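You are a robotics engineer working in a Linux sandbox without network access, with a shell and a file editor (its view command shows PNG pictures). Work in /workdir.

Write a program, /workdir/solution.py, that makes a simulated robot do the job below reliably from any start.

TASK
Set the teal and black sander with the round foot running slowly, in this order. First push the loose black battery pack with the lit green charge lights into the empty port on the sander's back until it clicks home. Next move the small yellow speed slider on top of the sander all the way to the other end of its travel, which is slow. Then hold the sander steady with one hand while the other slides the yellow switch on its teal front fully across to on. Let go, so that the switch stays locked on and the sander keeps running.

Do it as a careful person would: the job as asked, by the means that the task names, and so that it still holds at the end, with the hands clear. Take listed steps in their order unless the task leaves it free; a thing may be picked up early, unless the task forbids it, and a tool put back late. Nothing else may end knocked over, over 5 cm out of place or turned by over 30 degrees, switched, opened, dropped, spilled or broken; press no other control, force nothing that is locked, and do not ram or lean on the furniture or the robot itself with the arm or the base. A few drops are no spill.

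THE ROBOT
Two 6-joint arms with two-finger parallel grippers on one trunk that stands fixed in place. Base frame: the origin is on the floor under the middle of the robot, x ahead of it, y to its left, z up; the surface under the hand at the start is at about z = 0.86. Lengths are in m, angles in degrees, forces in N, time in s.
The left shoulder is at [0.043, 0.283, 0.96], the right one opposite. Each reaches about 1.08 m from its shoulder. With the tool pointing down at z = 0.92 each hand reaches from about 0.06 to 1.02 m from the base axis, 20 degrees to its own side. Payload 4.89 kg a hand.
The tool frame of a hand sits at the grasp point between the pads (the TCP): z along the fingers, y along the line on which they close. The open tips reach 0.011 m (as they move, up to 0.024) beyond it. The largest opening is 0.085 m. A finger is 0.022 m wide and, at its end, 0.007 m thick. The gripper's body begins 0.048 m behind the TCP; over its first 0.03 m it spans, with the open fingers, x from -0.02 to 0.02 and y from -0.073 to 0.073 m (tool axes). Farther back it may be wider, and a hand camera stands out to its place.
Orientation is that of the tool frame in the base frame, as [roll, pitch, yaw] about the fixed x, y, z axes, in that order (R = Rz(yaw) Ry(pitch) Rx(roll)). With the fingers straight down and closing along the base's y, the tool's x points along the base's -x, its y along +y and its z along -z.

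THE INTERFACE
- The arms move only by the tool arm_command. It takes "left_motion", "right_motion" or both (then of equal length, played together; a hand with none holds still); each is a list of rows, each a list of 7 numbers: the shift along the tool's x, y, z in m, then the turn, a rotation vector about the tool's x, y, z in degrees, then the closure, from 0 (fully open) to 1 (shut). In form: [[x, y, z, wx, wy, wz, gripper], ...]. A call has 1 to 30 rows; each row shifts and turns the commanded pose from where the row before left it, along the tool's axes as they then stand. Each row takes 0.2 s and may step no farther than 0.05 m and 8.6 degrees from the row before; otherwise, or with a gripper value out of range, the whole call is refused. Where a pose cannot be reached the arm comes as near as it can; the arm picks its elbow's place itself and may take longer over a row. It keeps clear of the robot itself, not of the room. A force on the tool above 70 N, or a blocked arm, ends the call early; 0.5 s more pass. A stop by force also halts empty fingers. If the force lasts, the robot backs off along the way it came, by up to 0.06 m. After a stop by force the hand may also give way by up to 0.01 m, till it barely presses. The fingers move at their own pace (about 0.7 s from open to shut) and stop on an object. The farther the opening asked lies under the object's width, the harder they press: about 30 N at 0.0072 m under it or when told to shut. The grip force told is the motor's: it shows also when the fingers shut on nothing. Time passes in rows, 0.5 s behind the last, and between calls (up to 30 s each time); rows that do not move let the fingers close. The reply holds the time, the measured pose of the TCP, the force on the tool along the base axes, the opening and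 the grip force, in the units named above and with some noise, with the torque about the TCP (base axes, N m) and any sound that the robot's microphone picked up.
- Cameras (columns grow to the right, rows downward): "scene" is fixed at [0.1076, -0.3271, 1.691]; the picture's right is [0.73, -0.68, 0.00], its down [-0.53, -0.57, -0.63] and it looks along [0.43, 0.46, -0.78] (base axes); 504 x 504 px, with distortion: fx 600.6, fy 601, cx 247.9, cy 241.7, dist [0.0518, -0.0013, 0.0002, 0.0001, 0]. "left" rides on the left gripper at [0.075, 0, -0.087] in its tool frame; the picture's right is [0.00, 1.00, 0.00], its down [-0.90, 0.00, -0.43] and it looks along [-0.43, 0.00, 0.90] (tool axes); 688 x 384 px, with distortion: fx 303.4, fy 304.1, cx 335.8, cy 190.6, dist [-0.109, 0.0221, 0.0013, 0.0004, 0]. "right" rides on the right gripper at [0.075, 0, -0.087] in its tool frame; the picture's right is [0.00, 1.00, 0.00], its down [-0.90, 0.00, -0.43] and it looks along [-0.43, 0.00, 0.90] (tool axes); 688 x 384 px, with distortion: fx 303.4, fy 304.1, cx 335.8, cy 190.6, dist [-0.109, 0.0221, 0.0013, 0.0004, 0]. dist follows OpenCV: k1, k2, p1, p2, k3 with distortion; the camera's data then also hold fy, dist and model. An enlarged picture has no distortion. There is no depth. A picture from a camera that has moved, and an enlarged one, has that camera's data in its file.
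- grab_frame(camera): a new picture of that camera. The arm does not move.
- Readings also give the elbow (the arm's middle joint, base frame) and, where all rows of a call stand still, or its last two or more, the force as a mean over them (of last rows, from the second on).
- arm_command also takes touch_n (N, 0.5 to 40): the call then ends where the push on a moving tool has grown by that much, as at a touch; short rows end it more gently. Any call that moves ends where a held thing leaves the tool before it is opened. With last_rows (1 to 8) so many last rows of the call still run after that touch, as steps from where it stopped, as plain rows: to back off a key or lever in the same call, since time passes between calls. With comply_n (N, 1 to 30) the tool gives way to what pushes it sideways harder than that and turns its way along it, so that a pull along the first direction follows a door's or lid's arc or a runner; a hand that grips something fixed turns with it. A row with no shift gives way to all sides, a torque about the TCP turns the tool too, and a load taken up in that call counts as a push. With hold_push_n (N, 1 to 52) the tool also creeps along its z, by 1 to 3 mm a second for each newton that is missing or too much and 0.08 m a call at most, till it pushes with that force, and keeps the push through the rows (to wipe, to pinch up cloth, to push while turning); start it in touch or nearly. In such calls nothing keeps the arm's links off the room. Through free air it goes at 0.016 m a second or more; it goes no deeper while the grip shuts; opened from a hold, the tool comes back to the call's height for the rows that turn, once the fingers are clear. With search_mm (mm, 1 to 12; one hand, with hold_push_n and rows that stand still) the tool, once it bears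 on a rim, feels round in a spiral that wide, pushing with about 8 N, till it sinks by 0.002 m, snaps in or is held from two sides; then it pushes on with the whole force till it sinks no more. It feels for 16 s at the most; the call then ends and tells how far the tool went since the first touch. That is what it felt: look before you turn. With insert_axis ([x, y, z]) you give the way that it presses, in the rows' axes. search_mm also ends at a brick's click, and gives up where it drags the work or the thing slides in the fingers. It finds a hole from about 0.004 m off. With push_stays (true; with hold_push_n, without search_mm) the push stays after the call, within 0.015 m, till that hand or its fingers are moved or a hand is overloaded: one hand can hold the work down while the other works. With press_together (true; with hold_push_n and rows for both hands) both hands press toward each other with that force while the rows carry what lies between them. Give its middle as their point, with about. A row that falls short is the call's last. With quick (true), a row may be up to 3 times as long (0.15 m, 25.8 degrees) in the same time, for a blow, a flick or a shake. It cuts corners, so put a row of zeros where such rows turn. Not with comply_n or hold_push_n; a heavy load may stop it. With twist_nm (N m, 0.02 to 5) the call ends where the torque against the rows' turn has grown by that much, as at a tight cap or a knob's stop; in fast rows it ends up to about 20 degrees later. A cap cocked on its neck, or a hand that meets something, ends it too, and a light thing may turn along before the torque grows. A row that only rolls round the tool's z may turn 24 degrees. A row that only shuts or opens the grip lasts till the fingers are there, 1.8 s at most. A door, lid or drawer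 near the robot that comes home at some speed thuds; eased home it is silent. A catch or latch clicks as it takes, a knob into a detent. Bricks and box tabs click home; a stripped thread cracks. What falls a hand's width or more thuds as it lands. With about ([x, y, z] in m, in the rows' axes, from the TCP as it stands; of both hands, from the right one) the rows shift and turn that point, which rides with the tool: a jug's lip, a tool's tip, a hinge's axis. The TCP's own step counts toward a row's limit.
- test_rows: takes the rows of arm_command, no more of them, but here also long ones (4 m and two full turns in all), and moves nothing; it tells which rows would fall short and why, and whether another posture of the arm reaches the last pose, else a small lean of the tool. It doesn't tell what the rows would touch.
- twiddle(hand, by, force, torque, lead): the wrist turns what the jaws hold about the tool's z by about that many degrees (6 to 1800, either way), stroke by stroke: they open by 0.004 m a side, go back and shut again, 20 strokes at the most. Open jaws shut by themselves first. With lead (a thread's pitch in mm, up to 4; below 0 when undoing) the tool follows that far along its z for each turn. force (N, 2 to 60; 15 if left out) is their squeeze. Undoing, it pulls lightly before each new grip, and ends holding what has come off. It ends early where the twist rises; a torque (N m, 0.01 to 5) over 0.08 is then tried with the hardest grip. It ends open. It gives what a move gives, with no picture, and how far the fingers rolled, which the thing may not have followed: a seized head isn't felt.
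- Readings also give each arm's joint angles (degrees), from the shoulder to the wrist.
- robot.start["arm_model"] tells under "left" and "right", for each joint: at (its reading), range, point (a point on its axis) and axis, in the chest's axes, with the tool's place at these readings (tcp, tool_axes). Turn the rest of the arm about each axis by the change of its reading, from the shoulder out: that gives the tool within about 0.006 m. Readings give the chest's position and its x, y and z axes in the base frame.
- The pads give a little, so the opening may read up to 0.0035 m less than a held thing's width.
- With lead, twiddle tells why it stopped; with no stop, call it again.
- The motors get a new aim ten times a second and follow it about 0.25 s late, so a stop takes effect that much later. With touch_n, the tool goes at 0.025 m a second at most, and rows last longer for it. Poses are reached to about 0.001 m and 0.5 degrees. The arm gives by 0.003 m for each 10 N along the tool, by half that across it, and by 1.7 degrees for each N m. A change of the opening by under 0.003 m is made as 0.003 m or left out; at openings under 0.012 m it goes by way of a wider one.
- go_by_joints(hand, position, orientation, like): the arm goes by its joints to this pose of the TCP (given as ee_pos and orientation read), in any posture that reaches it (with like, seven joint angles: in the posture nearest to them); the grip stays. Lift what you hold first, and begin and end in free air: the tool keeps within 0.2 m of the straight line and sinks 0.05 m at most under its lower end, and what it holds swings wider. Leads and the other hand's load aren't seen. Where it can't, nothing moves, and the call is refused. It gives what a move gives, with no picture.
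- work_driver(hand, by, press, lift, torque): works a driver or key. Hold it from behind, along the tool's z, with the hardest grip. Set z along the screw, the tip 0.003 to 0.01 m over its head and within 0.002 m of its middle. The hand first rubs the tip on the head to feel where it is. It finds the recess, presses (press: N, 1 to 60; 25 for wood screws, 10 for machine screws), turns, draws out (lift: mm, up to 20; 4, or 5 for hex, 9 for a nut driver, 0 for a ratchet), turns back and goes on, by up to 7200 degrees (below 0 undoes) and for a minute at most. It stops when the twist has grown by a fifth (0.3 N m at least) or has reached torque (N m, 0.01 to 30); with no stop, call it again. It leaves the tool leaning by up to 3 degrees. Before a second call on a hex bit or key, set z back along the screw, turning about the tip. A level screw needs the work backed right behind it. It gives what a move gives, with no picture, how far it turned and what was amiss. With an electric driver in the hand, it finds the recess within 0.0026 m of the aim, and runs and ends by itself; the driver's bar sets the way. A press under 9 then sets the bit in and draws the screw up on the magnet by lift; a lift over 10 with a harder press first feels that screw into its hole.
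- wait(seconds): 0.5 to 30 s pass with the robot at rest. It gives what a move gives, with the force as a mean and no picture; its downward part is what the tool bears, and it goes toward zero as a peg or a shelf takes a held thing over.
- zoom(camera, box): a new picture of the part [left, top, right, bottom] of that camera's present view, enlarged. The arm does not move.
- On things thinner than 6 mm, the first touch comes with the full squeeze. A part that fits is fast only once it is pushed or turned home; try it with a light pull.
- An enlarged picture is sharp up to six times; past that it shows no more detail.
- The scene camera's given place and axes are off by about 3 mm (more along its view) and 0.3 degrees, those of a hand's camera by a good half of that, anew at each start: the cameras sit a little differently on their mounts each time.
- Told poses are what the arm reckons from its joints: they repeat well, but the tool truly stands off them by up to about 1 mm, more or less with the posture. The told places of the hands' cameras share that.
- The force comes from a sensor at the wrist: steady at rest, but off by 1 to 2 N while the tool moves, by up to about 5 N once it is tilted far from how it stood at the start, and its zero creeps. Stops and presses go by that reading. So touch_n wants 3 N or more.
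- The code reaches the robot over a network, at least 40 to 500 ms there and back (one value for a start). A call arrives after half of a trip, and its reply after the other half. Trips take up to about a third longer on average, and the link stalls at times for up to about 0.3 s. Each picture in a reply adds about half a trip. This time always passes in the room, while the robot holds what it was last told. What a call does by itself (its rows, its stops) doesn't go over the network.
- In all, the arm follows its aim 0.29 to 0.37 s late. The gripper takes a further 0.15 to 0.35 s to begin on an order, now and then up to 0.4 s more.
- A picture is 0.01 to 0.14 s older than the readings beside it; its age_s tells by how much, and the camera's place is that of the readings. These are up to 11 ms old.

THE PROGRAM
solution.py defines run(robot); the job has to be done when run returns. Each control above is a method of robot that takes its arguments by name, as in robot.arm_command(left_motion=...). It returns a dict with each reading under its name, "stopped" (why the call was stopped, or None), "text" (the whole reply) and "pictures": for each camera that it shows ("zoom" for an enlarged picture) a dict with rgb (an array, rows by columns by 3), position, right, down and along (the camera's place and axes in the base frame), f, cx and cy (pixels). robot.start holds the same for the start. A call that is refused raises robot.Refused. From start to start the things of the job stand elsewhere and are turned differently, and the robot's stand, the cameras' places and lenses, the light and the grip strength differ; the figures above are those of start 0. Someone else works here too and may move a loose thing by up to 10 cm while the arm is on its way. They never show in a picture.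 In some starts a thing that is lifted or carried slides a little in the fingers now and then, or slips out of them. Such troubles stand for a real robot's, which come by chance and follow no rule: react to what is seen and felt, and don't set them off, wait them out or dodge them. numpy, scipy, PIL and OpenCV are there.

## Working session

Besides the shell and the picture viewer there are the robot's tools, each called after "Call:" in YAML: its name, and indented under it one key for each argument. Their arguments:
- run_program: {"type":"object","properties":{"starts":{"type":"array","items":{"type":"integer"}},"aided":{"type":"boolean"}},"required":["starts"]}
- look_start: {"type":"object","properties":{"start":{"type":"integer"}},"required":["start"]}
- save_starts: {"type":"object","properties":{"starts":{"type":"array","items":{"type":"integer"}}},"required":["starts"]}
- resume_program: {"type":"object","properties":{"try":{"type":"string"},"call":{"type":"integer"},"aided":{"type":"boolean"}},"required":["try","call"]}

Start 0 reads:
t: 0.0
left_ee_pos: [0.5643, 0.2239, 1.1577]
left_orientation: [179.9, 0.0, 179.8]
left_contact_force: [0.0, 0.0, 0.0]
left_torque: [0.0, 0.0, 0.0]
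left_opening: 0.085
left_grasp_force: 0.0
left_joint angles: [6.9, 4.4, 0.0, 83.2, 87.6, 90.1, 6.7]
left_elbow: [0.092, 0.409, 1.3841]
right_ee_pos: [0.5235, -0.2004, 1.1534]
right_orientation: [180.0, 0.0, -180.0]
right_contact_force: [0.0, 0.0, 0.0]
right_torque: [0.0, 0.0, 0.0]
right_opening: 0.085
right_grasp_force: 0.1
right_joint angles: [10.2, 0.4, 0.0, 88.0, 88.5, 90.0, 10.2]
right_elbow: [0.062, -0.4131, 1.385]
chest position: [0.0, -0.0002, 0.9599]
chest axes: [[1.0, 0.0, 0.0], [0.0, 1.0, 0.0], [0.0, 0.0, 1.0]]
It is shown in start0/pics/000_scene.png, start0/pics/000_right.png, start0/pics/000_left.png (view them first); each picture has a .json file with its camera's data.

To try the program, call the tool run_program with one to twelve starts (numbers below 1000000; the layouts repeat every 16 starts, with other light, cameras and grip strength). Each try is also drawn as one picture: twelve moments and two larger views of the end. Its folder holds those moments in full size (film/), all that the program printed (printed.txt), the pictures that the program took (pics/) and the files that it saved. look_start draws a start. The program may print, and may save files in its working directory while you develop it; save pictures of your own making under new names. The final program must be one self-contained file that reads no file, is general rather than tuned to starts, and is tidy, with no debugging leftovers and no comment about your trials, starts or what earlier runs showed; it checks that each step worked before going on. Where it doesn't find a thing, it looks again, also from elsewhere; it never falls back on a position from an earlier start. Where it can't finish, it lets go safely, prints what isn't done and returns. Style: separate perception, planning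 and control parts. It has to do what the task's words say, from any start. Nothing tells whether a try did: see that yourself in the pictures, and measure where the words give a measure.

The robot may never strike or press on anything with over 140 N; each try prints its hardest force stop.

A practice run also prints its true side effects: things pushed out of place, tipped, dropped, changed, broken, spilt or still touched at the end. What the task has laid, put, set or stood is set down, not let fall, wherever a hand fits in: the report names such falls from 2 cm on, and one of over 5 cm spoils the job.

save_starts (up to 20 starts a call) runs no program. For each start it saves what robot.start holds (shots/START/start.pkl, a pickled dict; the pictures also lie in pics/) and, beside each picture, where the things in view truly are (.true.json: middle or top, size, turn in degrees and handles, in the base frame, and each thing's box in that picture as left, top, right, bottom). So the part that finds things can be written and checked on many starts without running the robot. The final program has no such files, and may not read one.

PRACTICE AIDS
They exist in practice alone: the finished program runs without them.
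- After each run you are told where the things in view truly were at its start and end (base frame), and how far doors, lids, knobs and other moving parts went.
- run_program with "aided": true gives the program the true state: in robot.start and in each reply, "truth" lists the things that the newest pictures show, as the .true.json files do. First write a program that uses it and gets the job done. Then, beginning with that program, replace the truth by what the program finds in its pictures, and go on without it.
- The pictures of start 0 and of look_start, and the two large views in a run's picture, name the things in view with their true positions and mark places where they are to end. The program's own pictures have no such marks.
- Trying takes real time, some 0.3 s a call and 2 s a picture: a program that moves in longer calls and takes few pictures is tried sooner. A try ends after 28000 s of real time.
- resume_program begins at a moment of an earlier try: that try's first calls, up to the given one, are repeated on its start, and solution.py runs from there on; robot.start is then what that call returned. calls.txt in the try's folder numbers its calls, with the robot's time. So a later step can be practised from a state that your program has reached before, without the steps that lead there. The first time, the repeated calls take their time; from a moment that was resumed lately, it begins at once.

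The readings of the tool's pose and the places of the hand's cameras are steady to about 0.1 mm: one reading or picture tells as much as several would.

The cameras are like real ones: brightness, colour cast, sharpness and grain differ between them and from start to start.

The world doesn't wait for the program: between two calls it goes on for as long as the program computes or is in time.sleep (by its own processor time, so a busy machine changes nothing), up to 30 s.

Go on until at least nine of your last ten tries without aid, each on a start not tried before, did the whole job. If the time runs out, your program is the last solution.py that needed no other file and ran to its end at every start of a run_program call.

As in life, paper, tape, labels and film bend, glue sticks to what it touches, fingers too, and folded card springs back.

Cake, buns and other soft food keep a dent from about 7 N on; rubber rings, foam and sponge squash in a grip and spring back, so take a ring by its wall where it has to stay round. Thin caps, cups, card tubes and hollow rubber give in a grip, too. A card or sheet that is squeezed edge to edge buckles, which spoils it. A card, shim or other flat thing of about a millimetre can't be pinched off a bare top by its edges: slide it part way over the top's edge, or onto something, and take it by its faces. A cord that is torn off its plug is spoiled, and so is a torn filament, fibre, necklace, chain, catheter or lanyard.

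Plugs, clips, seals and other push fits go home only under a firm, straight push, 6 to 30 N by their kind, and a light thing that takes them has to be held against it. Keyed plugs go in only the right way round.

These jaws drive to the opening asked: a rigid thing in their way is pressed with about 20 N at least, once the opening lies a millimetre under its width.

```bash
cd /workdir; ls -laR . | head -50; cat start0/pics/*.json; nproc; free -g; python3 -c "import cv2, scipy, numpy; print(cv2.__version__, scipy.__version__, numpy.__version__)"; pip list 2>/dev/null
```

```text
.:
total 16
drwxr-xr-x  4 agent agent 4096 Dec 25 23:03 .
drwxr-xr-x 22 root  root  4096 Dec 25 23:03 ..
drwxr-xr-x  2 agent agent 4096 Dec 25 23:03 pics
drwxr-xr-x  3 agent agent 4096 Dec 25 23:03 start0

./pics:
total 8
drwxr-xr-x 2 agent agent 4096 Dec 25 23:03 .
drwxr-xr-x 4 agent agent 4096 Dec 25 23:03 ..

./start0:
total 12
drwxr-xr-x 3 agent agent 4096 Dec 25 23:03 .
drwxr-xr-x 4 agent agent 4096 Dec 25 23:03 ..
drwxr-xr-x 2 agent agent 4096 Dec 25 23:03 pics

./start0/pics:
total 1104
drwxr-xr-x 2 agent agent   4096 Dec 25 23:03 .
drwxr-xr-x 3 agent agent   4096 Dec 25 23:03 ..
-rw-r--r-- 1 agent agent    271 Jan  1  1970 000_left.json
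-rw-r--r-- 1 agent agent 309847 Jan  1  1970 000_left.png
-rw-r--r-- 1 agent agent    273 Jan  1  1970 000_right.json
-rw-r--r-- 1 agent agent 405372 Jan  1  1970 000_right.png
-rw-r--r-- 1 agent agent    275 Jan  1  1970 000_scene.json
-rw-r--r-- 1 agent agent 391325 Jan  1  1970 000_scene.png
{"position": [0.4897, 0.2234, 1.2459], "right": [0.0024, 1.0, 0.0009], "down": [0.9033, -0.0025, 0.429], "along": [0.429, -0.0003, -0.9033], "f": 303.4, "cx": 335.8, "cy": 190.6, "fy": 304.1, "dist": [-0.109, 0.0221, 0.0013, 0.0004, 0], "model": "radial", "age_s": 0.023}{"position": [0.4486, -0.2005, 1.2404], "right": [-0.001, 1.0, -0.0008], "down": [0.9029, 0.0012, 0.4298], "along": [0.4298, -0.0003, -0.9029], "f": 303.4, "cx": 335.8, "cy": 190.6, "fy": 304.1, "dist": [-0.109, 0.0221, 0.0013, 0.0004, 0], "model": "radial", "age_s": 0.03}{"position": [0.1076, -0.3271, 1.691], "right": [0.732, -0.6814, 0.0], "down": [-0.5299, -0.5693, -0.6286], "along": [0.4283, 0.4601, -0.7777], "f": 600.6, "cx": 247.9, "cy": 241.7, "fy": 601.0, "dist": [0.0518, -0.0013, 0.0002, 0.0001, 0], "model": "radial", "age_s": 0.084}2
               total        used        free      shared  buff/cache   available
Mem:               3           0           3           0           0           3
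Swap:              0           0           0
4.12.0 1.16.1 2.3.5
```

View /workdir/start0/pics/000_scene.png

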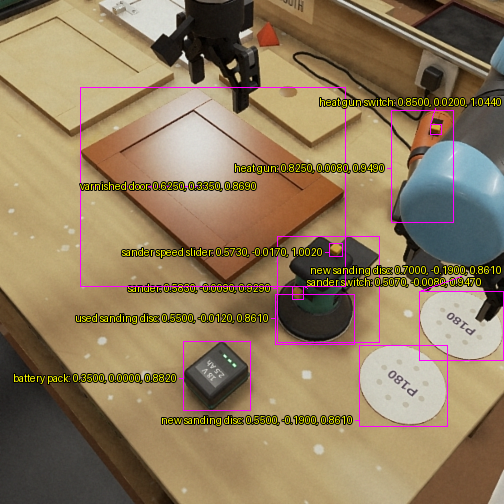

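View /workdir/start0/pics/000_right.png

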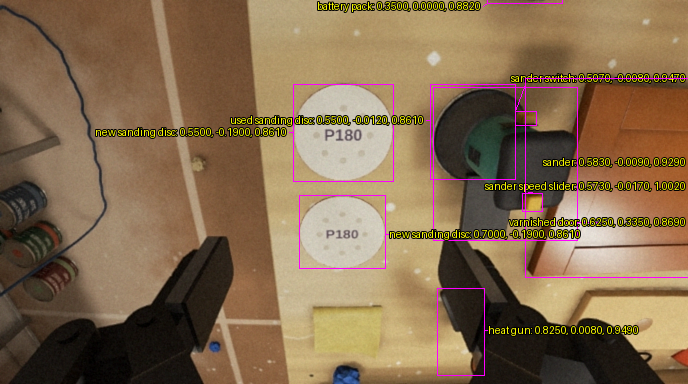

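View /workdir/start0/pics/000_left.png

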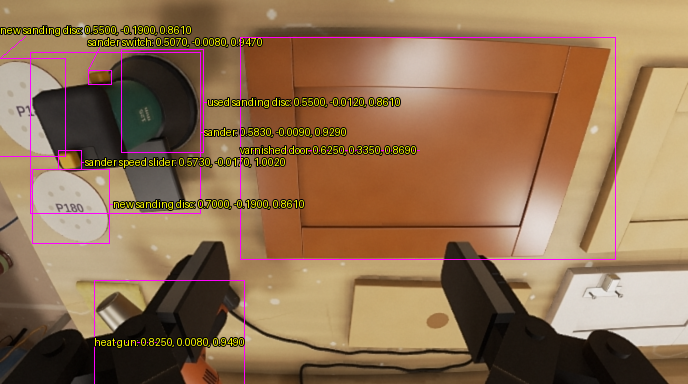

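Call:
save_starts:
  starts: [0,1,2,3,4,5,6,7,8,9,10,11,12,13,14,15]

```text
shots/0: start.pkl, pics/000_scene.true.json, pics/000_right.true.json, pics/000_left.true.json
shots/1: start.pkl, pics/000_scene.true.json, pics/000_right.true.json, pics/000_left.true.json
shots/2: start.pkl, pics/000_scene.true.json, pics/000_right.true.json, pics/000_left.true.json
shots/3: start.pkl, pics/000_scene.true.json, pics/000_right.true.json, pics/000_left.true.json
shots/4: start.pkl, pics/000_scene.true.json, pics/000_right.true.json, pics/000_left.true.json
shots/5: start.pkl, pics/000_scene.true.json, pics/000_right.true.json, pics/000_left.true.json
shots/6: start.pkl, pics/000_scene.true.json, pics/000_right.true.json, pics/000_left.true.json
shots/7: start.pkl, pics/000_scene.true.json, pics/000_right.true.json, pics/000_left.true.json
shots/8: start.pkl, pics/000_scene.true.json, pics/000_right.true.json, pics/000_left.true.json
shots/9: start.pkl, pics/000_scene.true.json, pics/000_right.true.json, pics/000_left.true.json
shots/10: start.pkl, pics/000_scene.true.json, pics/000_right.true.json, pics/000_left.true.json
shots/11: start.pkl, pics/000_scene.true.json, pics/000_right.true.json, pics/000_left.true.json
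shots/12: start.pkl, pics/000_scene.true.json, pics/000_right.true.json, pics/000_left.true.json
shots/13: start.pkl, pics/000_scene.true.json, pics/000_right.true.json, pics/000_left.true.json
shots/14: start.pkl, pics/000_scene.true.json, pics/000_right.true.json, pics/000_left.true.json
shots/15: start.pkl, pics/000_scene.true.json, pics/000_right.true.json, pics/000_left.true.json
```

```bash
cd /workdir; ls -R shots/0; cat shots/0/pics/000_scene.true.json; python3 -c "
import pickle
d=pickle.load(open('shots/0/start.pkl','rb'))
for k,v in d.items():
    if k=='pictures':
        for c,p in v.items(): print(c,{a:(b if a!='rgb' else b.shape) for a,b in p.items()})
    else: print(k,':',v)
"
```

```text
shots/0:
pics
start.pkl

shots/0/pics:
000_left.json
000_left.png
000_left.true.json
000_right.json
000_right.png
000_right.true.json
000_scene.json
000_scene.png
000_scene.true.json
{"time_s": 0.0, "things": [{"name": "sander", "centre": [0.583, -0.009, 0.929], "size": [0.123, 0.189, 0.134], "yaw": -85.0, "tilt": 0, "foot_top_z": [0.862, 0.996], "box": [277, 236, 379, 342]}, {"name": "sander speed slider", "centre": [0.573, -0.017, 1.002], "handles": [[0.573, -0.017, 1.004]], "moves": "slides", "axis": [0.08, -1.0, 0.0], "now": 0.014, "shut_open": [0.0, 0.014], "box": [329, 243, 342, 256]}, {"name": "sander switch", "centre": [0.507, -0.008, 0.947], "handles": [[0.506, -0.009, 0.947]], "moves": "slides", "axis": [0.08, -1.0, 0.0], "now": 0.0, "shut_open": [0.0, 0.014], "box": [292, 286, 303, 299]}, {"name": "new sanding disc", "centre": [0.55, -0.19, 0.861], "size": [0.128, 0.128, 0.002], "yaw": 90.0, "tilt": 180, "foot_top_z": [0.86, 0.862], "box": [359, 345, 447, 426]}, {"name": "varnished door", "centre": [0.625, 0.335, 0.869], "size": [0.43, 0.3, 0.019], "yaw": 90.0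, "tilt": 0, "foot_top_z": [0.86, 0.879], "box": [80, 87, 345, 286]}, {"name": "new sanding disc", "centre": [0.7, -0.19, 0.861], "size": [0.128, 0.128, 0.002], "yaw": 90.0, "tilt": 180, "foot_top_z": [0.86, 0.862], "box": [419, 291, 503, 360]}, {"name": "used sanding disc", "centre": [0.55, -0.012, 0.861], "size": [0.128, 0.128, 0.002], "yaw": 95.0, "tilt": 180, "foot_top_z": [0.86, 0.862], "box": [275, 294, 354, 344]}, {"name": "heat gun switch", "centre": [0.85, 0.02, 1.044], "handles": [[0.85, 0.02, 1.046]], "moves": "slides", "axis": [0.91, 0.42, 0.0], "now": 0.0, "shut_open": [0.0, 0.024], "box": [430, 124, 441, 134]}, {"name": "battery pack", "centre": [0.35, 0.0, 0.882], "size": [0.062, 0.078, 0.044], "yaw": 90.0, "tilt": 0, "foot_top_z": [0.86, 0.904], "box": [183, 341, 250, 410]}, {"name": "heat gun", "centre": [0.825, 0.008, 0.949], "size": [0.056, 0.195, 0.178], "yaw": -65.0, "tilt": 0, "foot_top_z": [0.86, 1.038], "box": [391, 110, 453, 222]}]}stopped : None
text : t: 0.0
left_ee_pos: [0.5643, 0.2239, 1.1577]
left_orientation: [179.9, 0.0, 179.8]
left_contact_force: [0.0, 0.0, 0.0]
left_torque: [0.0, 0.0, 0.0]
left_opening: 0.085
left_grasp_force: 0.0
left_joint angles: [6.9, 4.4, 0.0, 83.2, 87.6, 90.1, 6.7]
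left_elbow: [0.092, 0.409, 1.3841]
right_ee_pos: [0.5235, -0.2004, 1.1534]
right_orientation: [180.0, 0.0, -180.0]
right_contact_force: [0.0, 0.0, 0.0]
right_torque: [0.0, 0.0, 0.0]
right_opening: 0.085
right_grasp_force: 0.1
right_joint angles: [10.2, 0.4, 0.0, 88.0, 88.5, 90.0, 10.2]
right_elbow: [0.062, -0.4131, 1.385]
chest position: [0.0, -0.0002, 0.9599]
chest axes: [[1.0, 0.0, 0.0], [0.0, 1.0, 0.0], [0.0, 0.0, 1.0]]
t : 0.0
left_ee_pos : [0.5643, 0.2239, 1.1577]
left_orientation : [179.9, 0.0, 179.8]
left_contact_force : [0.0, 0.0, 0.0]
left_torque : [0.0, 0.0, 0.0]
left_opening : 0.085
left_grasp_force : 0.0
left_joint angles : [6.9, 4.4, 0.0, 83.2, 87.6, 90.1, 6.7]
left_elbow : [0.092, 0.409, 1.3841]
right_ee_pos : [0.5235, -0.2004, 1.1534]
right_orientation : [180.0, 0.0, -180.0]
right_contact_force : [0.0, 0.0, 0.0]
right_torque : [0.0, 0.0, 0.0]
right_opening : 0.085
right_grasp_force : 0.1
right_joint angles : [10.2, 0.4, 0.0, 88.0, 88.5, 90.0, 10.2]
right_elbow : [0.062, -0.4131, 1.385]
chest position : [0.0, -0.0002, 0.9599]
chest axes : [[1.0, 0.0, 0.0], [0.0, 1.0, 0.0], [0.0, 0.0, 1.0]]
scene {'position': array([ 0.1076, -0.3271,  1.691 ]), 'right': array([ 0.732 , -0.6814,  0.    ]), 'down': array([-0.5299, -0.5693, -0.6286]), 'along': array([ 0.4283,  0.4601, -0.7777]), 'f': 600.6, 'cx': 247.9, 'cy': 241.7, 'fy': 601.0, 'dist': array([ 0.0518, -0.0013,  0.0002,  0.0001,  0.    ]), 'model': 'radial', 'age_s': 0.084, 'rgb': (504, 504, 3)}
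right {'position': array([ 0.4486, -0.2005,  1.2404]), 'right': array([-1.e-03,  1.e+00, -8.e-04]), 'down': array([0.9029, 0.0012, 0.4298]), 'along': array([ 4.298e-01, -3.000e-04, -9.029e-01]), 'f': 303.4, 'cx': 335.8, 'cy': 190.6, 'fy': 304.1, 'dist': array([-0.109 ,  0.0221,  0.0013,  0.0004,  0.    ]), 'model': 'radial', 'age_s': 0.03, 'rgb': (384, 688, 3)}
left {'position': array([0.4897, 0.2234, 1.2459]), 'right': array([2.4e-03, 1.0e+00, 9.0e-04]), 'down': array([ 0.9033, -0.0025,  0.429 ]), 'along': array([ 4.290e-01, -3.000e-04, -9.033e-01]), 'f': 303.4, 'cx': 335.8, 'cy': 190.6, 'fy': 304.1, 'dist': array([-0.109 ,  0.0221,  0.0013,  0.0004,  0.    ]), 'model': 'radial', 'age_s': 0.023, 'rgb': (384, 688, 3)}
arm_model : {'left': {'at': [6.95, 4.44, 0.0, 83.19, 87.59, 90.09, 6.75], 'range': [[-170.0, 170.0], [-95.0, 112.0], [0.0, 0.0], [2.0, 164.0], [-66.0, 273.0], [-170.0, 170.0], [-175.0, 175.0]], 'point': [[0.06, 0.42, 0.0], [0.0433, 0.283, 0.0], [0.0433, 0.283, 0.0], [0.0918, 0.4091, 0.4237], [0.4806, 0.3617, 0.4399], [0.4653, 0.2356, 0.4399], [0.5645, 0.2237, 0.3399]], 'axis': [[0.0, 0.0, -1.0], [0.1209, 0.9927, 0.0], [0.0, 0.0, 0.0], [0.1209, 0.9927, 0.0], [-0.1209, -0.9927, 0.0], [0.9927, -0.1209, -0.0007], [0.0005, -0.0017, 1.0]], 'slides': [False, False, False, False, False, False, False], 'tcp': [0.5644, 0.2239, 0.1978], 'tool_axes': [[-1.0, 0.0034, 0.0005], [0.0034, 1.0, 0.0017], [-0.0005, 0.0017, -1.0]]}, 'right': {'at': [10.22, 0.44, 0.0, 88.01, 88.47, 90.0, 10.22], 'range': [[-170.0, 170.0], [-95.0, 112.0], [0.0, 0.0], [2.0, 164.0], [-66.0, 273.0], [-170.0, 170.0], [-175.0, 175.0]], 'point': [[0.06, -0.42, 0.0], [0.0355, -0.2842, 0.0], [0.0355, -0.2842, 0.0], [0.062, -0.4125, 0.425], [0.4477, -0.343, 0.4355], [0.4251, -0.218, 0.4355], [0.5236, -0.2003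, 0.3356]], 'axis': [[0.0, 0.0, 1.0], [-0.1773, 0.9841, 0.0], [0.0, 0.0, 0.0], [-0.1773, 0.9841, 0.0], [0.1773, -0.9841, 0.0], [-0.9841, -0.1773, -0.0003], [0.0003, 0.0001, -1.0]], 'slides': [False, False, False, False, False, False, False], 'tcp': [0.5236, -0.2003, 0.1935], 'tool_axes': [[-1.0, 0.0001, -0.0003], [0.0001, 1.0, 0.0001], [0.0003, 0.0001, -1.0]]}}
```

```bash
cd /workdir; mkdir -p v; python3 -c "
import pickle,numpy as np,cv2
for g in range(4):
    ims=[]
    for s in range(4*g,4*g+4):
        d=pickle.load(open(f'shots/{s}/start.pkl','rb'))
        im=d['pictures']['scene']['rgb'].copy()
        im=cv2.resize(im,(700,700),interpolation=cv2.INTER_CUBIC)
        cv2.putText(im,str(s),(10,30),0,1,(255,0,255),2)
        ims.append(im)
    cv2.imwrite(f'v/scene{g}.png',np.vstack([np.hstack(ims[:2]),np.hstack(ims[2:])])[...,::-1])
"
```

```text
(no output)
```

View /workdir/v/scene0.png

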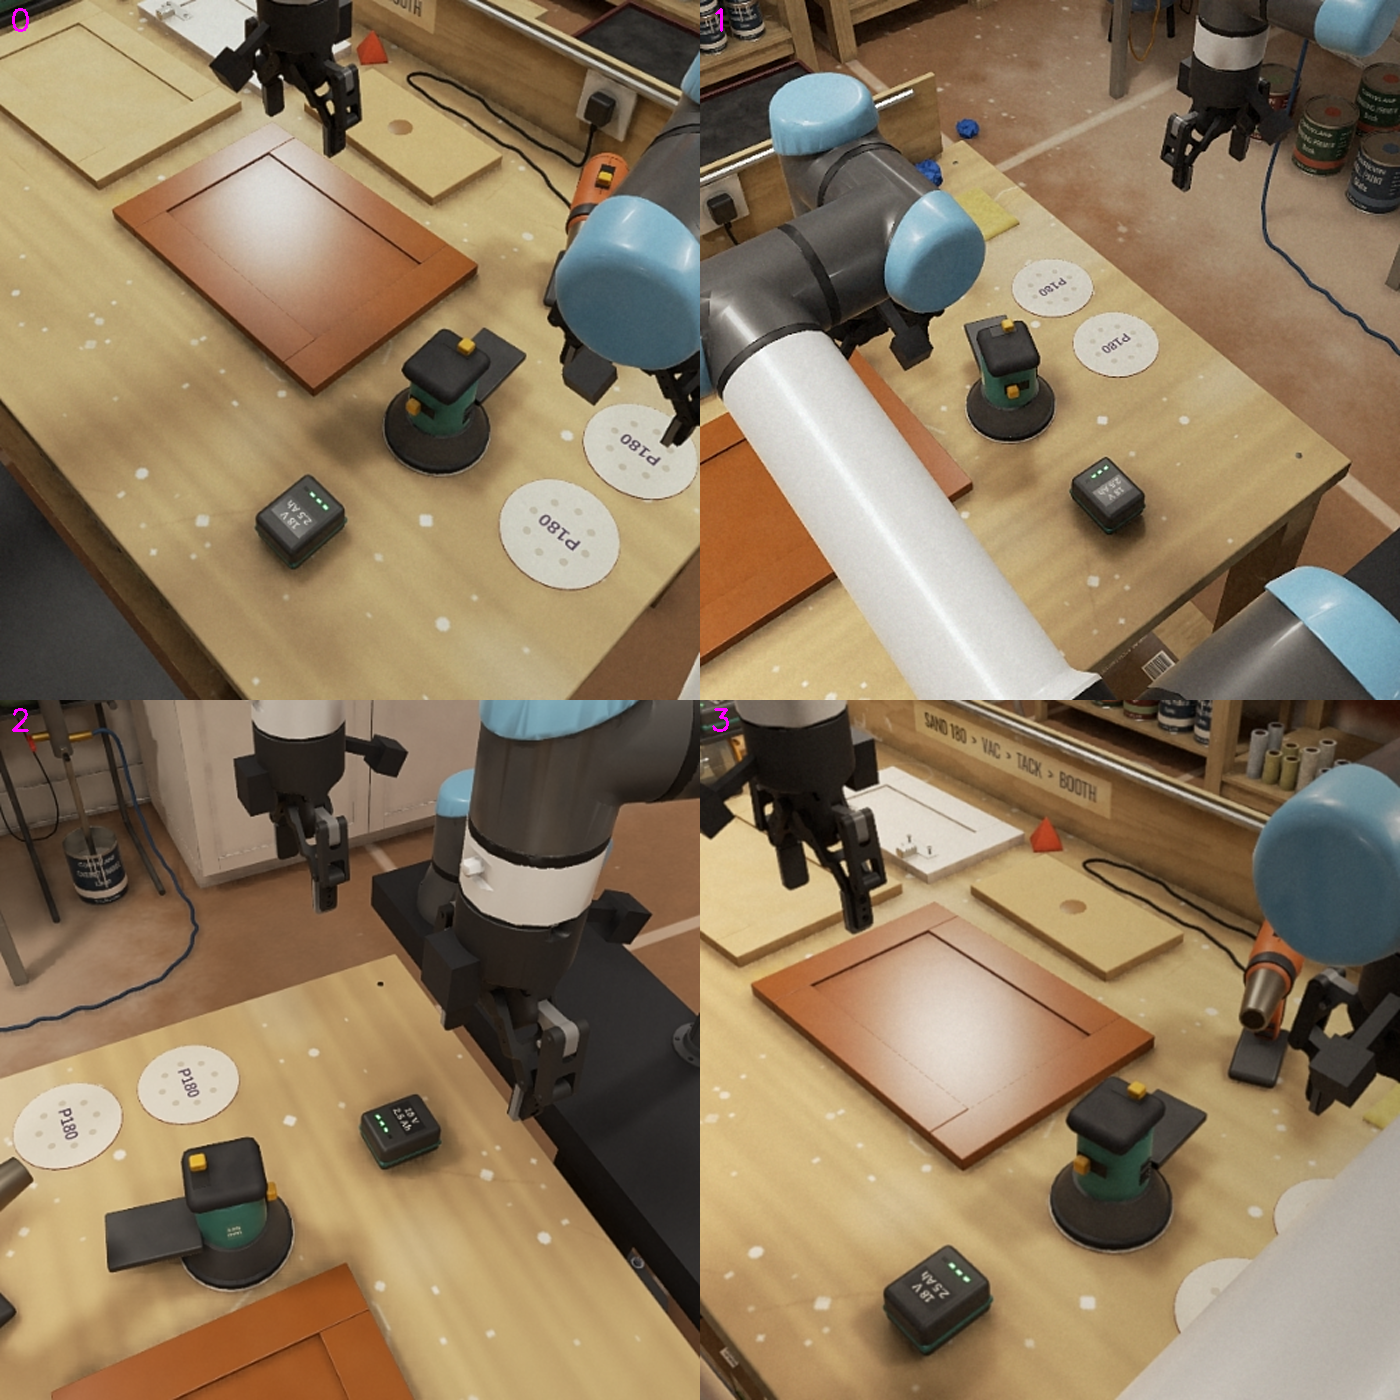

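```bash
cd /workdir; python3 -c "
import json,pickle
for s in range(16):
    T={}
    for c in ('scene','left','right'):
        for t in json.load(open(f'shots/{s}/pics/000_{c}.true.json'))['things']: T[t['name']+str(t['centre'])]=t
    d=pickle.load(open(f'shots/{s}/start.pkl','rb'))
    print('==',s,d['left_ee_pos'],d['right_ee_pos'],d['chest position'],d['pictures']['scene']['position'])
    for k,t in sorted(T.items()):
        if 'new' in k or 'gun sw' in k: continue
        print('  ',t['name'],t['centre'],t.get('size',''),t.get('yaw',''),t.get('axis',''),t.get('now',''),t.get('shut_open',''))
"
```

```text
== 0 [0.5643, 0.2239, 1.1577] [0.5235, -0.2004, 1.1534] [0.0, -0.0002, 0.9599] [ 0.1076 -0.3271  1.691 ]
   battery pack [0.35, 0.0, 0.882] [0.062, 0.078, 0.044] 90.0   
   heat gun [0.825, 0.008, 0.949] [0.056, 0.195, 0.178] -65.0   
   sander speed slider [0.573, -0.017, 1.002]   [0.08, -1.0, 0.0] 0.014 [0.0, 0.014]
   sander switch [0.507, -0.008, 0.947]   [0.08, -1.0, 0.0] 0.0 [0.0, 0.014]
   sander [0.583, -0.009, 0.929] [0.123, 0.189, 0.134] -85.0   
   used sanding disc [0.55, -0.012, 0.861] [0.128, 0.128, 0.002] 95.0   
   varnished door [0.625, 0.335, 0.869] [0.43, 0.3, 0.019] 90.0   
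== 1 [0.4818, 0.287, 1.2323] [0.5239, -0.199, 1.2066] [0.0001, 0.0001, 0.9602] [-0.074   0.5179  1.9208]
   battery pack [0.4, 0.05, 0.882] [0.062, 0.078, 0.044] 90.0   
   sander speed slider [0.621, 0.037, 1.002]   [-0.35, -0.94, 0.0] 0.014 [0.0, 0.014]
   sander switch [0.566, 0.072, 0.947]   [-0.35, -0.94, 0.0] 0.0 [0.0, 0.014]
   sander [0.634, 0.039, 0.929] [0.123, 0.189, 0.134] -110.0   
   used sanding disc [0.603, 0.051, 0.861] [0.128, 0.128, 0.002] 70.0   
   varnished door [0.675, 0.385, 0.869] [0.43, 0.3, 0.019] 90.0   
== 2 [0.4413, 0.1754, 1.2207] [0.4607, -0.1131, 1.1936] [0.0, -0.0001, 0.96] [0.693  0.4725 1.6584]
   battery pack [0.4, 0.0, 0.882] [0.062, 0.078, 0.044] 90.0   
   sander speed slider [0.637, 0.024, 1.002]   [-0.19, -0.98, 0.0] 0.014 [0.0, 0.014]
   sander switch [0.577, 0.05, 0.947]   [-0.19, -0.98, 0.0] 0.0 [0.0, 0.014]
   sander [0.649, 0.029, 0.929] [0.123, 0.189, 0.134] -101.0   
   used sanding disc [0.617, 0.035, 0.861] [0.128, 0.128, 0.002] 79.0   
== 3 [0.4442, 0.1648, 1.2068] [0.5776, -0.2716, 1.1651] [0.0001, -0.0002, 0.9601] [ 0.1122 -0.453   1.6042]
   battery pack [0.4, 0.0, 0.882] [0.062, 0.078, 0.044] 90.0   
   sander speed slider [0.63, -0.02, 1.002]   [0.14, -0.99, 0.0] 0.014 [0.0, 0.014]
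   sander switch [0.564, -0.015, 0.947]   [0.14, -0.99, 0.0] 0.0 [0.0, 0.014]
   sander [0.64, -0.011, 0.929] [0.123, 0.189, 0.134] -82.0   
   used sanding disc [0.607, -0.016, 0.861] [0.128, 0.128, 0.002] 98.0   
   varnished door [0.675, 0.335, 0.869] [0.43, 0.3, 0.019] 90.0   
== 4 [0.5005, 0.2526, 1.1442] [0.522, -0.2038, 1.1499] [-0.0002, 0.0001, 0.96] [0.7007 0.5363 1.6282]
   battery pack [0.45, 0.0, 0.882] [0.062, 0.078, 0.044] 90.0   
   sander speed slider [0.682, -0.013, 1.002]   [-0.27, -0.96, 0.0] 0.014 [0.0, 0.014]
   sander switch [0.624, 0.018, 0.947]   [-0.27, -0.96, 0.0] 0.0 [0.0, 0.014]
   sander [0.695, -0.009, 0.929] [0.123, 0.189, 0.134] -106.0   
   used sanding disc [0.663, 0.0, 0.861] [0.128, 0.128, 0.002] 74.0   
   varnished door [0.725, 0.335, 0.869] [0.43, 0.3, 0.019] 90.0   
== 5 [0.5173, 0.2155, 1.1419] [0.5199, -0.2091, 1.1478] [0.0, 0.0001, 0.9599] [ 0.211  -0.363   1.6766]
   battery pack [0.4, 0.05, 0.882] [0.062, 0.078, 0.044] 90.0   
   heat gun [0.875, 0.058, 0.949] [0.056, 0.195, 0.178] -65.0   
   sander speed slider [0.631, 0.056, 1.002]   [0.35, -0.94, 0.0] 0.014 [0.0, 0.014]
   sander switch [0.566, 0.047, 0.947]   [0.35, -0.94, 0.0] 0.0 [0.0, 0.014]
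   sander [0.639, 0.067, 0.929] [0.123, 0.189, 0.134] -70.0   
   used sanding disc [0.608, 0.055, 0.861] [0.128, 0.128, 0.002] 110.0   
   varnished door [0.675, 0.385, 0.869] [0.43, 0.3, 0.019] 90.0   
== 6 [0.4512, 0.1466, 1.2297] [0.5024, -0.2488, 1.221] [-0.0001, 0.0, 0.96] [ 0.809  -0.4865  1.5849]
   battery pack [0.4, 0.0, 0.882] [0.062, 0.078, 0.044] 90.0   
   sander speed slider [0.626, -0.011, 1.002]   [0.51, -0.86, 0.0] 0.014 [0.0, 0.014]
   sander switch [0.563, -0.032, 0.947]   [0.51, -0.86, 0.0] 0.0 [0.0, 0.014]
   sander [0.631, 0.001, 0.929] [0.123, 0.189, 0.134] -59.0   
   used sanding disc [0.603, -0.016, 0.861] [0.128, 0.128, 0.002] 121.0   
== 7 [0.5124, 0.2278, 1.2057] [0.4705, -0.3049, 1.2061] [-0.0001, -0.0001, 0.9601] [-0.1571 -0.6134  1.8378]
   battery pack [0.35, -0.05, 0.882] [0.062, 0.078, 0.044] 90.0   
   sander speed slider [0.575, -0.068, 1.002]   [-0.37, -0.93, 0.0] 0.014 [0.0, 0.014]
   sander switch [0.52, -0.031, 0.947]   [-0.37, -0.93, 0.0] 0.0 [0.0, 0.014]
   sander [0.588, -0.065, 0.929] [0.123, 0.189, 0.134] -112.0   
   used sanding disc [0.557, -0.053, 0.861] [0.128, 0.128, 0.002] 68.0   
   varnished door [0.625, 0.285, 0.869] [0.43, 0.3, 0.019] 90.0   
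== 8 [0.5141, 0.224, 1.1837] [0.495, -0.2629, 1.229] [-0.0001, 0.0, 0.9599] [ 0.1423 -0.6051  1.4685]
   battery pack [0.35, 0.0, 0.882] [0.062, 0.078, 0.044] 90.0   
   heat gun [0.825, 0.008, 0.949] [0.056, 0.195, 0.178] -65.0   
   sander speed slider [0.574, -0.024, 1.002]   [-0.15, -0.99, 0.0] 0.014 [0.0, 0.014]
   sander switch [0.512, -0.001, 0.947]   [-0.15, -0.99, 0.0] 0.0 [0.0, 0.014]
   sander [0.586, -0.019, 0.929] [0.123, 0.189, 0.134] -99.0   
   used sanding disc [0.553, -0.014, 0.861] [0.128, 0.128, 0.002] 81.0   
   varnished door [0.625, 0.335, 0.869] [0.43, 0.3, 0.019] 90.0   
== 9 [0.5047, 0.2439, 1.224] [0.4637, -0.1002, 1.1614] [-0.0, 0.0001, 0.96] [0.0367 0.3707 1.6522]
   battery pack [0.35, 0.05, 0.882] [0.062, 0.078, 0.044] 90.0   
   sander speed slider [0.588, 0.068, 1.002]   [0.1, -1.0, 0.0] 0.014 [0.0, 0.014]
   sander switch [0.522, 0.076, 0.947]   [0.1, -1.0, 0.0] 0.0 [0.0, 0.014]
   sander [0.598, 0.076, 0.929] [0.123, 0.189, 0.134] -84.0   
   used sanding disc [0.565, 0.073, 0.861] [0.128, 0.128, 0.002] 96.0   
   varnished door [0.625, 0.385, 0.869] [0.43, 0.3, 0.019] 90.0   
== 10 [0.5001, 0.2536, 1.1996] [0.4942, -0.2644, 1.2209] [-0.0001, 0.0, 0.96] [ 0.1189 -0.4469  1.5845]
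   battery pack [0.4, 0.0, 0.882] [0.062, 0.078, 0.044] 90.0   
   sander speed slider [0.63, -0.022, 1.002]   [-0.08, -1.0, 0.0] 0.014 [0.0, 0.014]
   sander switch [0.567, -0.003, 0.947]   [-0.08, -1.0, 0.0] 0.0 [0.0, 0.014]
   sander [0.642, -0.016, 0.929] [0.123, 0.189, 0.134] -95.0   
   used sanding disc [0.609, -0.013, 0.861] [0.128, 0.128, 0.002] 85.0   
   varnished door [0.675, 0.335, 0.869] [0.43, 0.3, 0.019] 90.0   
== 11 [0.4979, 0.2579, 1.1659] [0.5413, -0.287, 1.178] [-0.0, 0.0, 0.9599] [ 0.2532 -0.3543  1.6957]
   battery pack [0.45, 0.0, 0.882] [0.062, 0.078, 0.044] 90.0   
   sander speed slider [0.685, -0.017, 1.002]   [-0.03, -1.0, 0.0] 0.014 [0.0, 0.014]
   sander switch [0.621, -0.001, 0.947]   [-0.03, -1.0, 0.0] 0.0 [0.0, 0.014]
   sander [0.696, -0.011, 0.929] [0.123, 0.189, 0.134] -92.0   
   used sanding disc [0.663, -0.01, 0.861] [0.128, 0.128, 0.002] 88.0   
   varnished door [0.725, 0.335, 0.869] [0.43, 0.3, 0.019] 90.0   
== 12 [0.5057, 0.2418, 1.1755] [0.4355, -0.1885, 1.236] [-0.0, -0.0, 0.96] [0.14   0.3919 1.6803]
   battery pack [0.35, 0.0, 0.882] [0.062, 0.078, 0.044] 90.0   
   sander speed slider [0.592, -0.007, 1.002]   [0.0, -1.0, 0.0] 0.014 [0.0, 0.014]
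   sander switch [0.528, 0.007, 0.947]   [0.0, -1.0, 0.0] 0.0 [0.0, 0.014]
   sander [0.603, 0.0, 0.929] [0.123, 0.189, 0.134] -90.0   
   used sanding disc [0.57, 0.0, 0.861] [0.128, 0.128, 0.002] 90.0   
   varnished door [0.625, 0.335, 0.869] [0.43, 0.3, 0.019] 90.0   
== 13 [0.5399, 0.2779, 1.1871] [0.442, -0.1731, 1.2369] [0.0001, 0.0001, 0.9601] [0.2704 1.007  1.6105]
   battery pack [0.4, 0.05, 0.882] [0.062, 0.078, 0.044] 90.0   
   sander speed slider [0.621, 0.034, 1.002]   [-0.36, -0.93, 0.0] 0.014 [0.0, 0.014]
   sander switch [0.566, 0.07, 0.947]   [-0.36, -0.93, 0.0] 0.0 [0.0, 0.014]
   sander [0.634, 0.036, 0.929] [0.123, 0.189, 0.134] -111.0   
   used sanding disc [0.603, 0.048, 0.861] [0.128, 0.128, 0.002] 69.0   
   varnished door [0.675, 0.385, 0.869] [0.43, 0.3, 0.019] 90.0   
== 14 [0.5938, 0.2747, 1.1673] [0.5728, -0.2443, 1.1467] [-0.0, 0.0001, 0.96] [0.0871 0.5206 1.9833]
   battery pack [0.4, 0.0, 0.882] [0.062, 0.078, 0.044] 90.0   
   heat gun [0.875, 0.008, 0.949] [0.056, 0.195, 0.178] -65.0   
   sander speed slider [0.642, -0.007, 1.002]   [0.0, -1.0, 0.0] 0.014 [0.0, 0.014]
   sander switch [0.578, 0.007, 0.947]   [0.0, -1.0, 0.0] 0.0 [0.0, 0.014]
   sander [0.653, 0.0, 0.929] [0.123, 0.189, 0.134] -90.0   
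   used sanding disc [0.62, 0.0, 0.861] [0.128, 0.128, 0.002] 90.0   
   varnished door [0.675, 0.335, 0.869] [0.43, 0.3, 0.019] 90.0   
== 15 [0.5316, 0.1775, 1.1493] [0.513, -0.225, 1.2069] [-0.0002, -0.0, 0.96] [0.6077 0.6018 1.463 ]
   battery pack [0.4, 0.0, 0.882] [0.062, 0.078, 0.044] 90.0   
   heat gun [0.875, 0.008, 0.949] [0.056, 0.195, 0.178] -65.0   
   sander speed slider [0.642, -0.007, 1.002]   [0.0, -1.0, 0.0] 0.014 [0.0, 0.014]
   sander switch [0.578, 0.007, 0.947]   [0.0, -1.0, 0.0] 0.0 [0.0, 0.014]
   sander [0.653, 0.0, 0.929] [0.123, 0.189, 0.134] -90.0   
   used sanding disc [0.62, 0.0, 0.861] [0.128, 0.128, 0.002] 90.0   
   varnished door [0.675, 0.335, 0.869] [0.43, 0.3, 0.019] 90.0   
```

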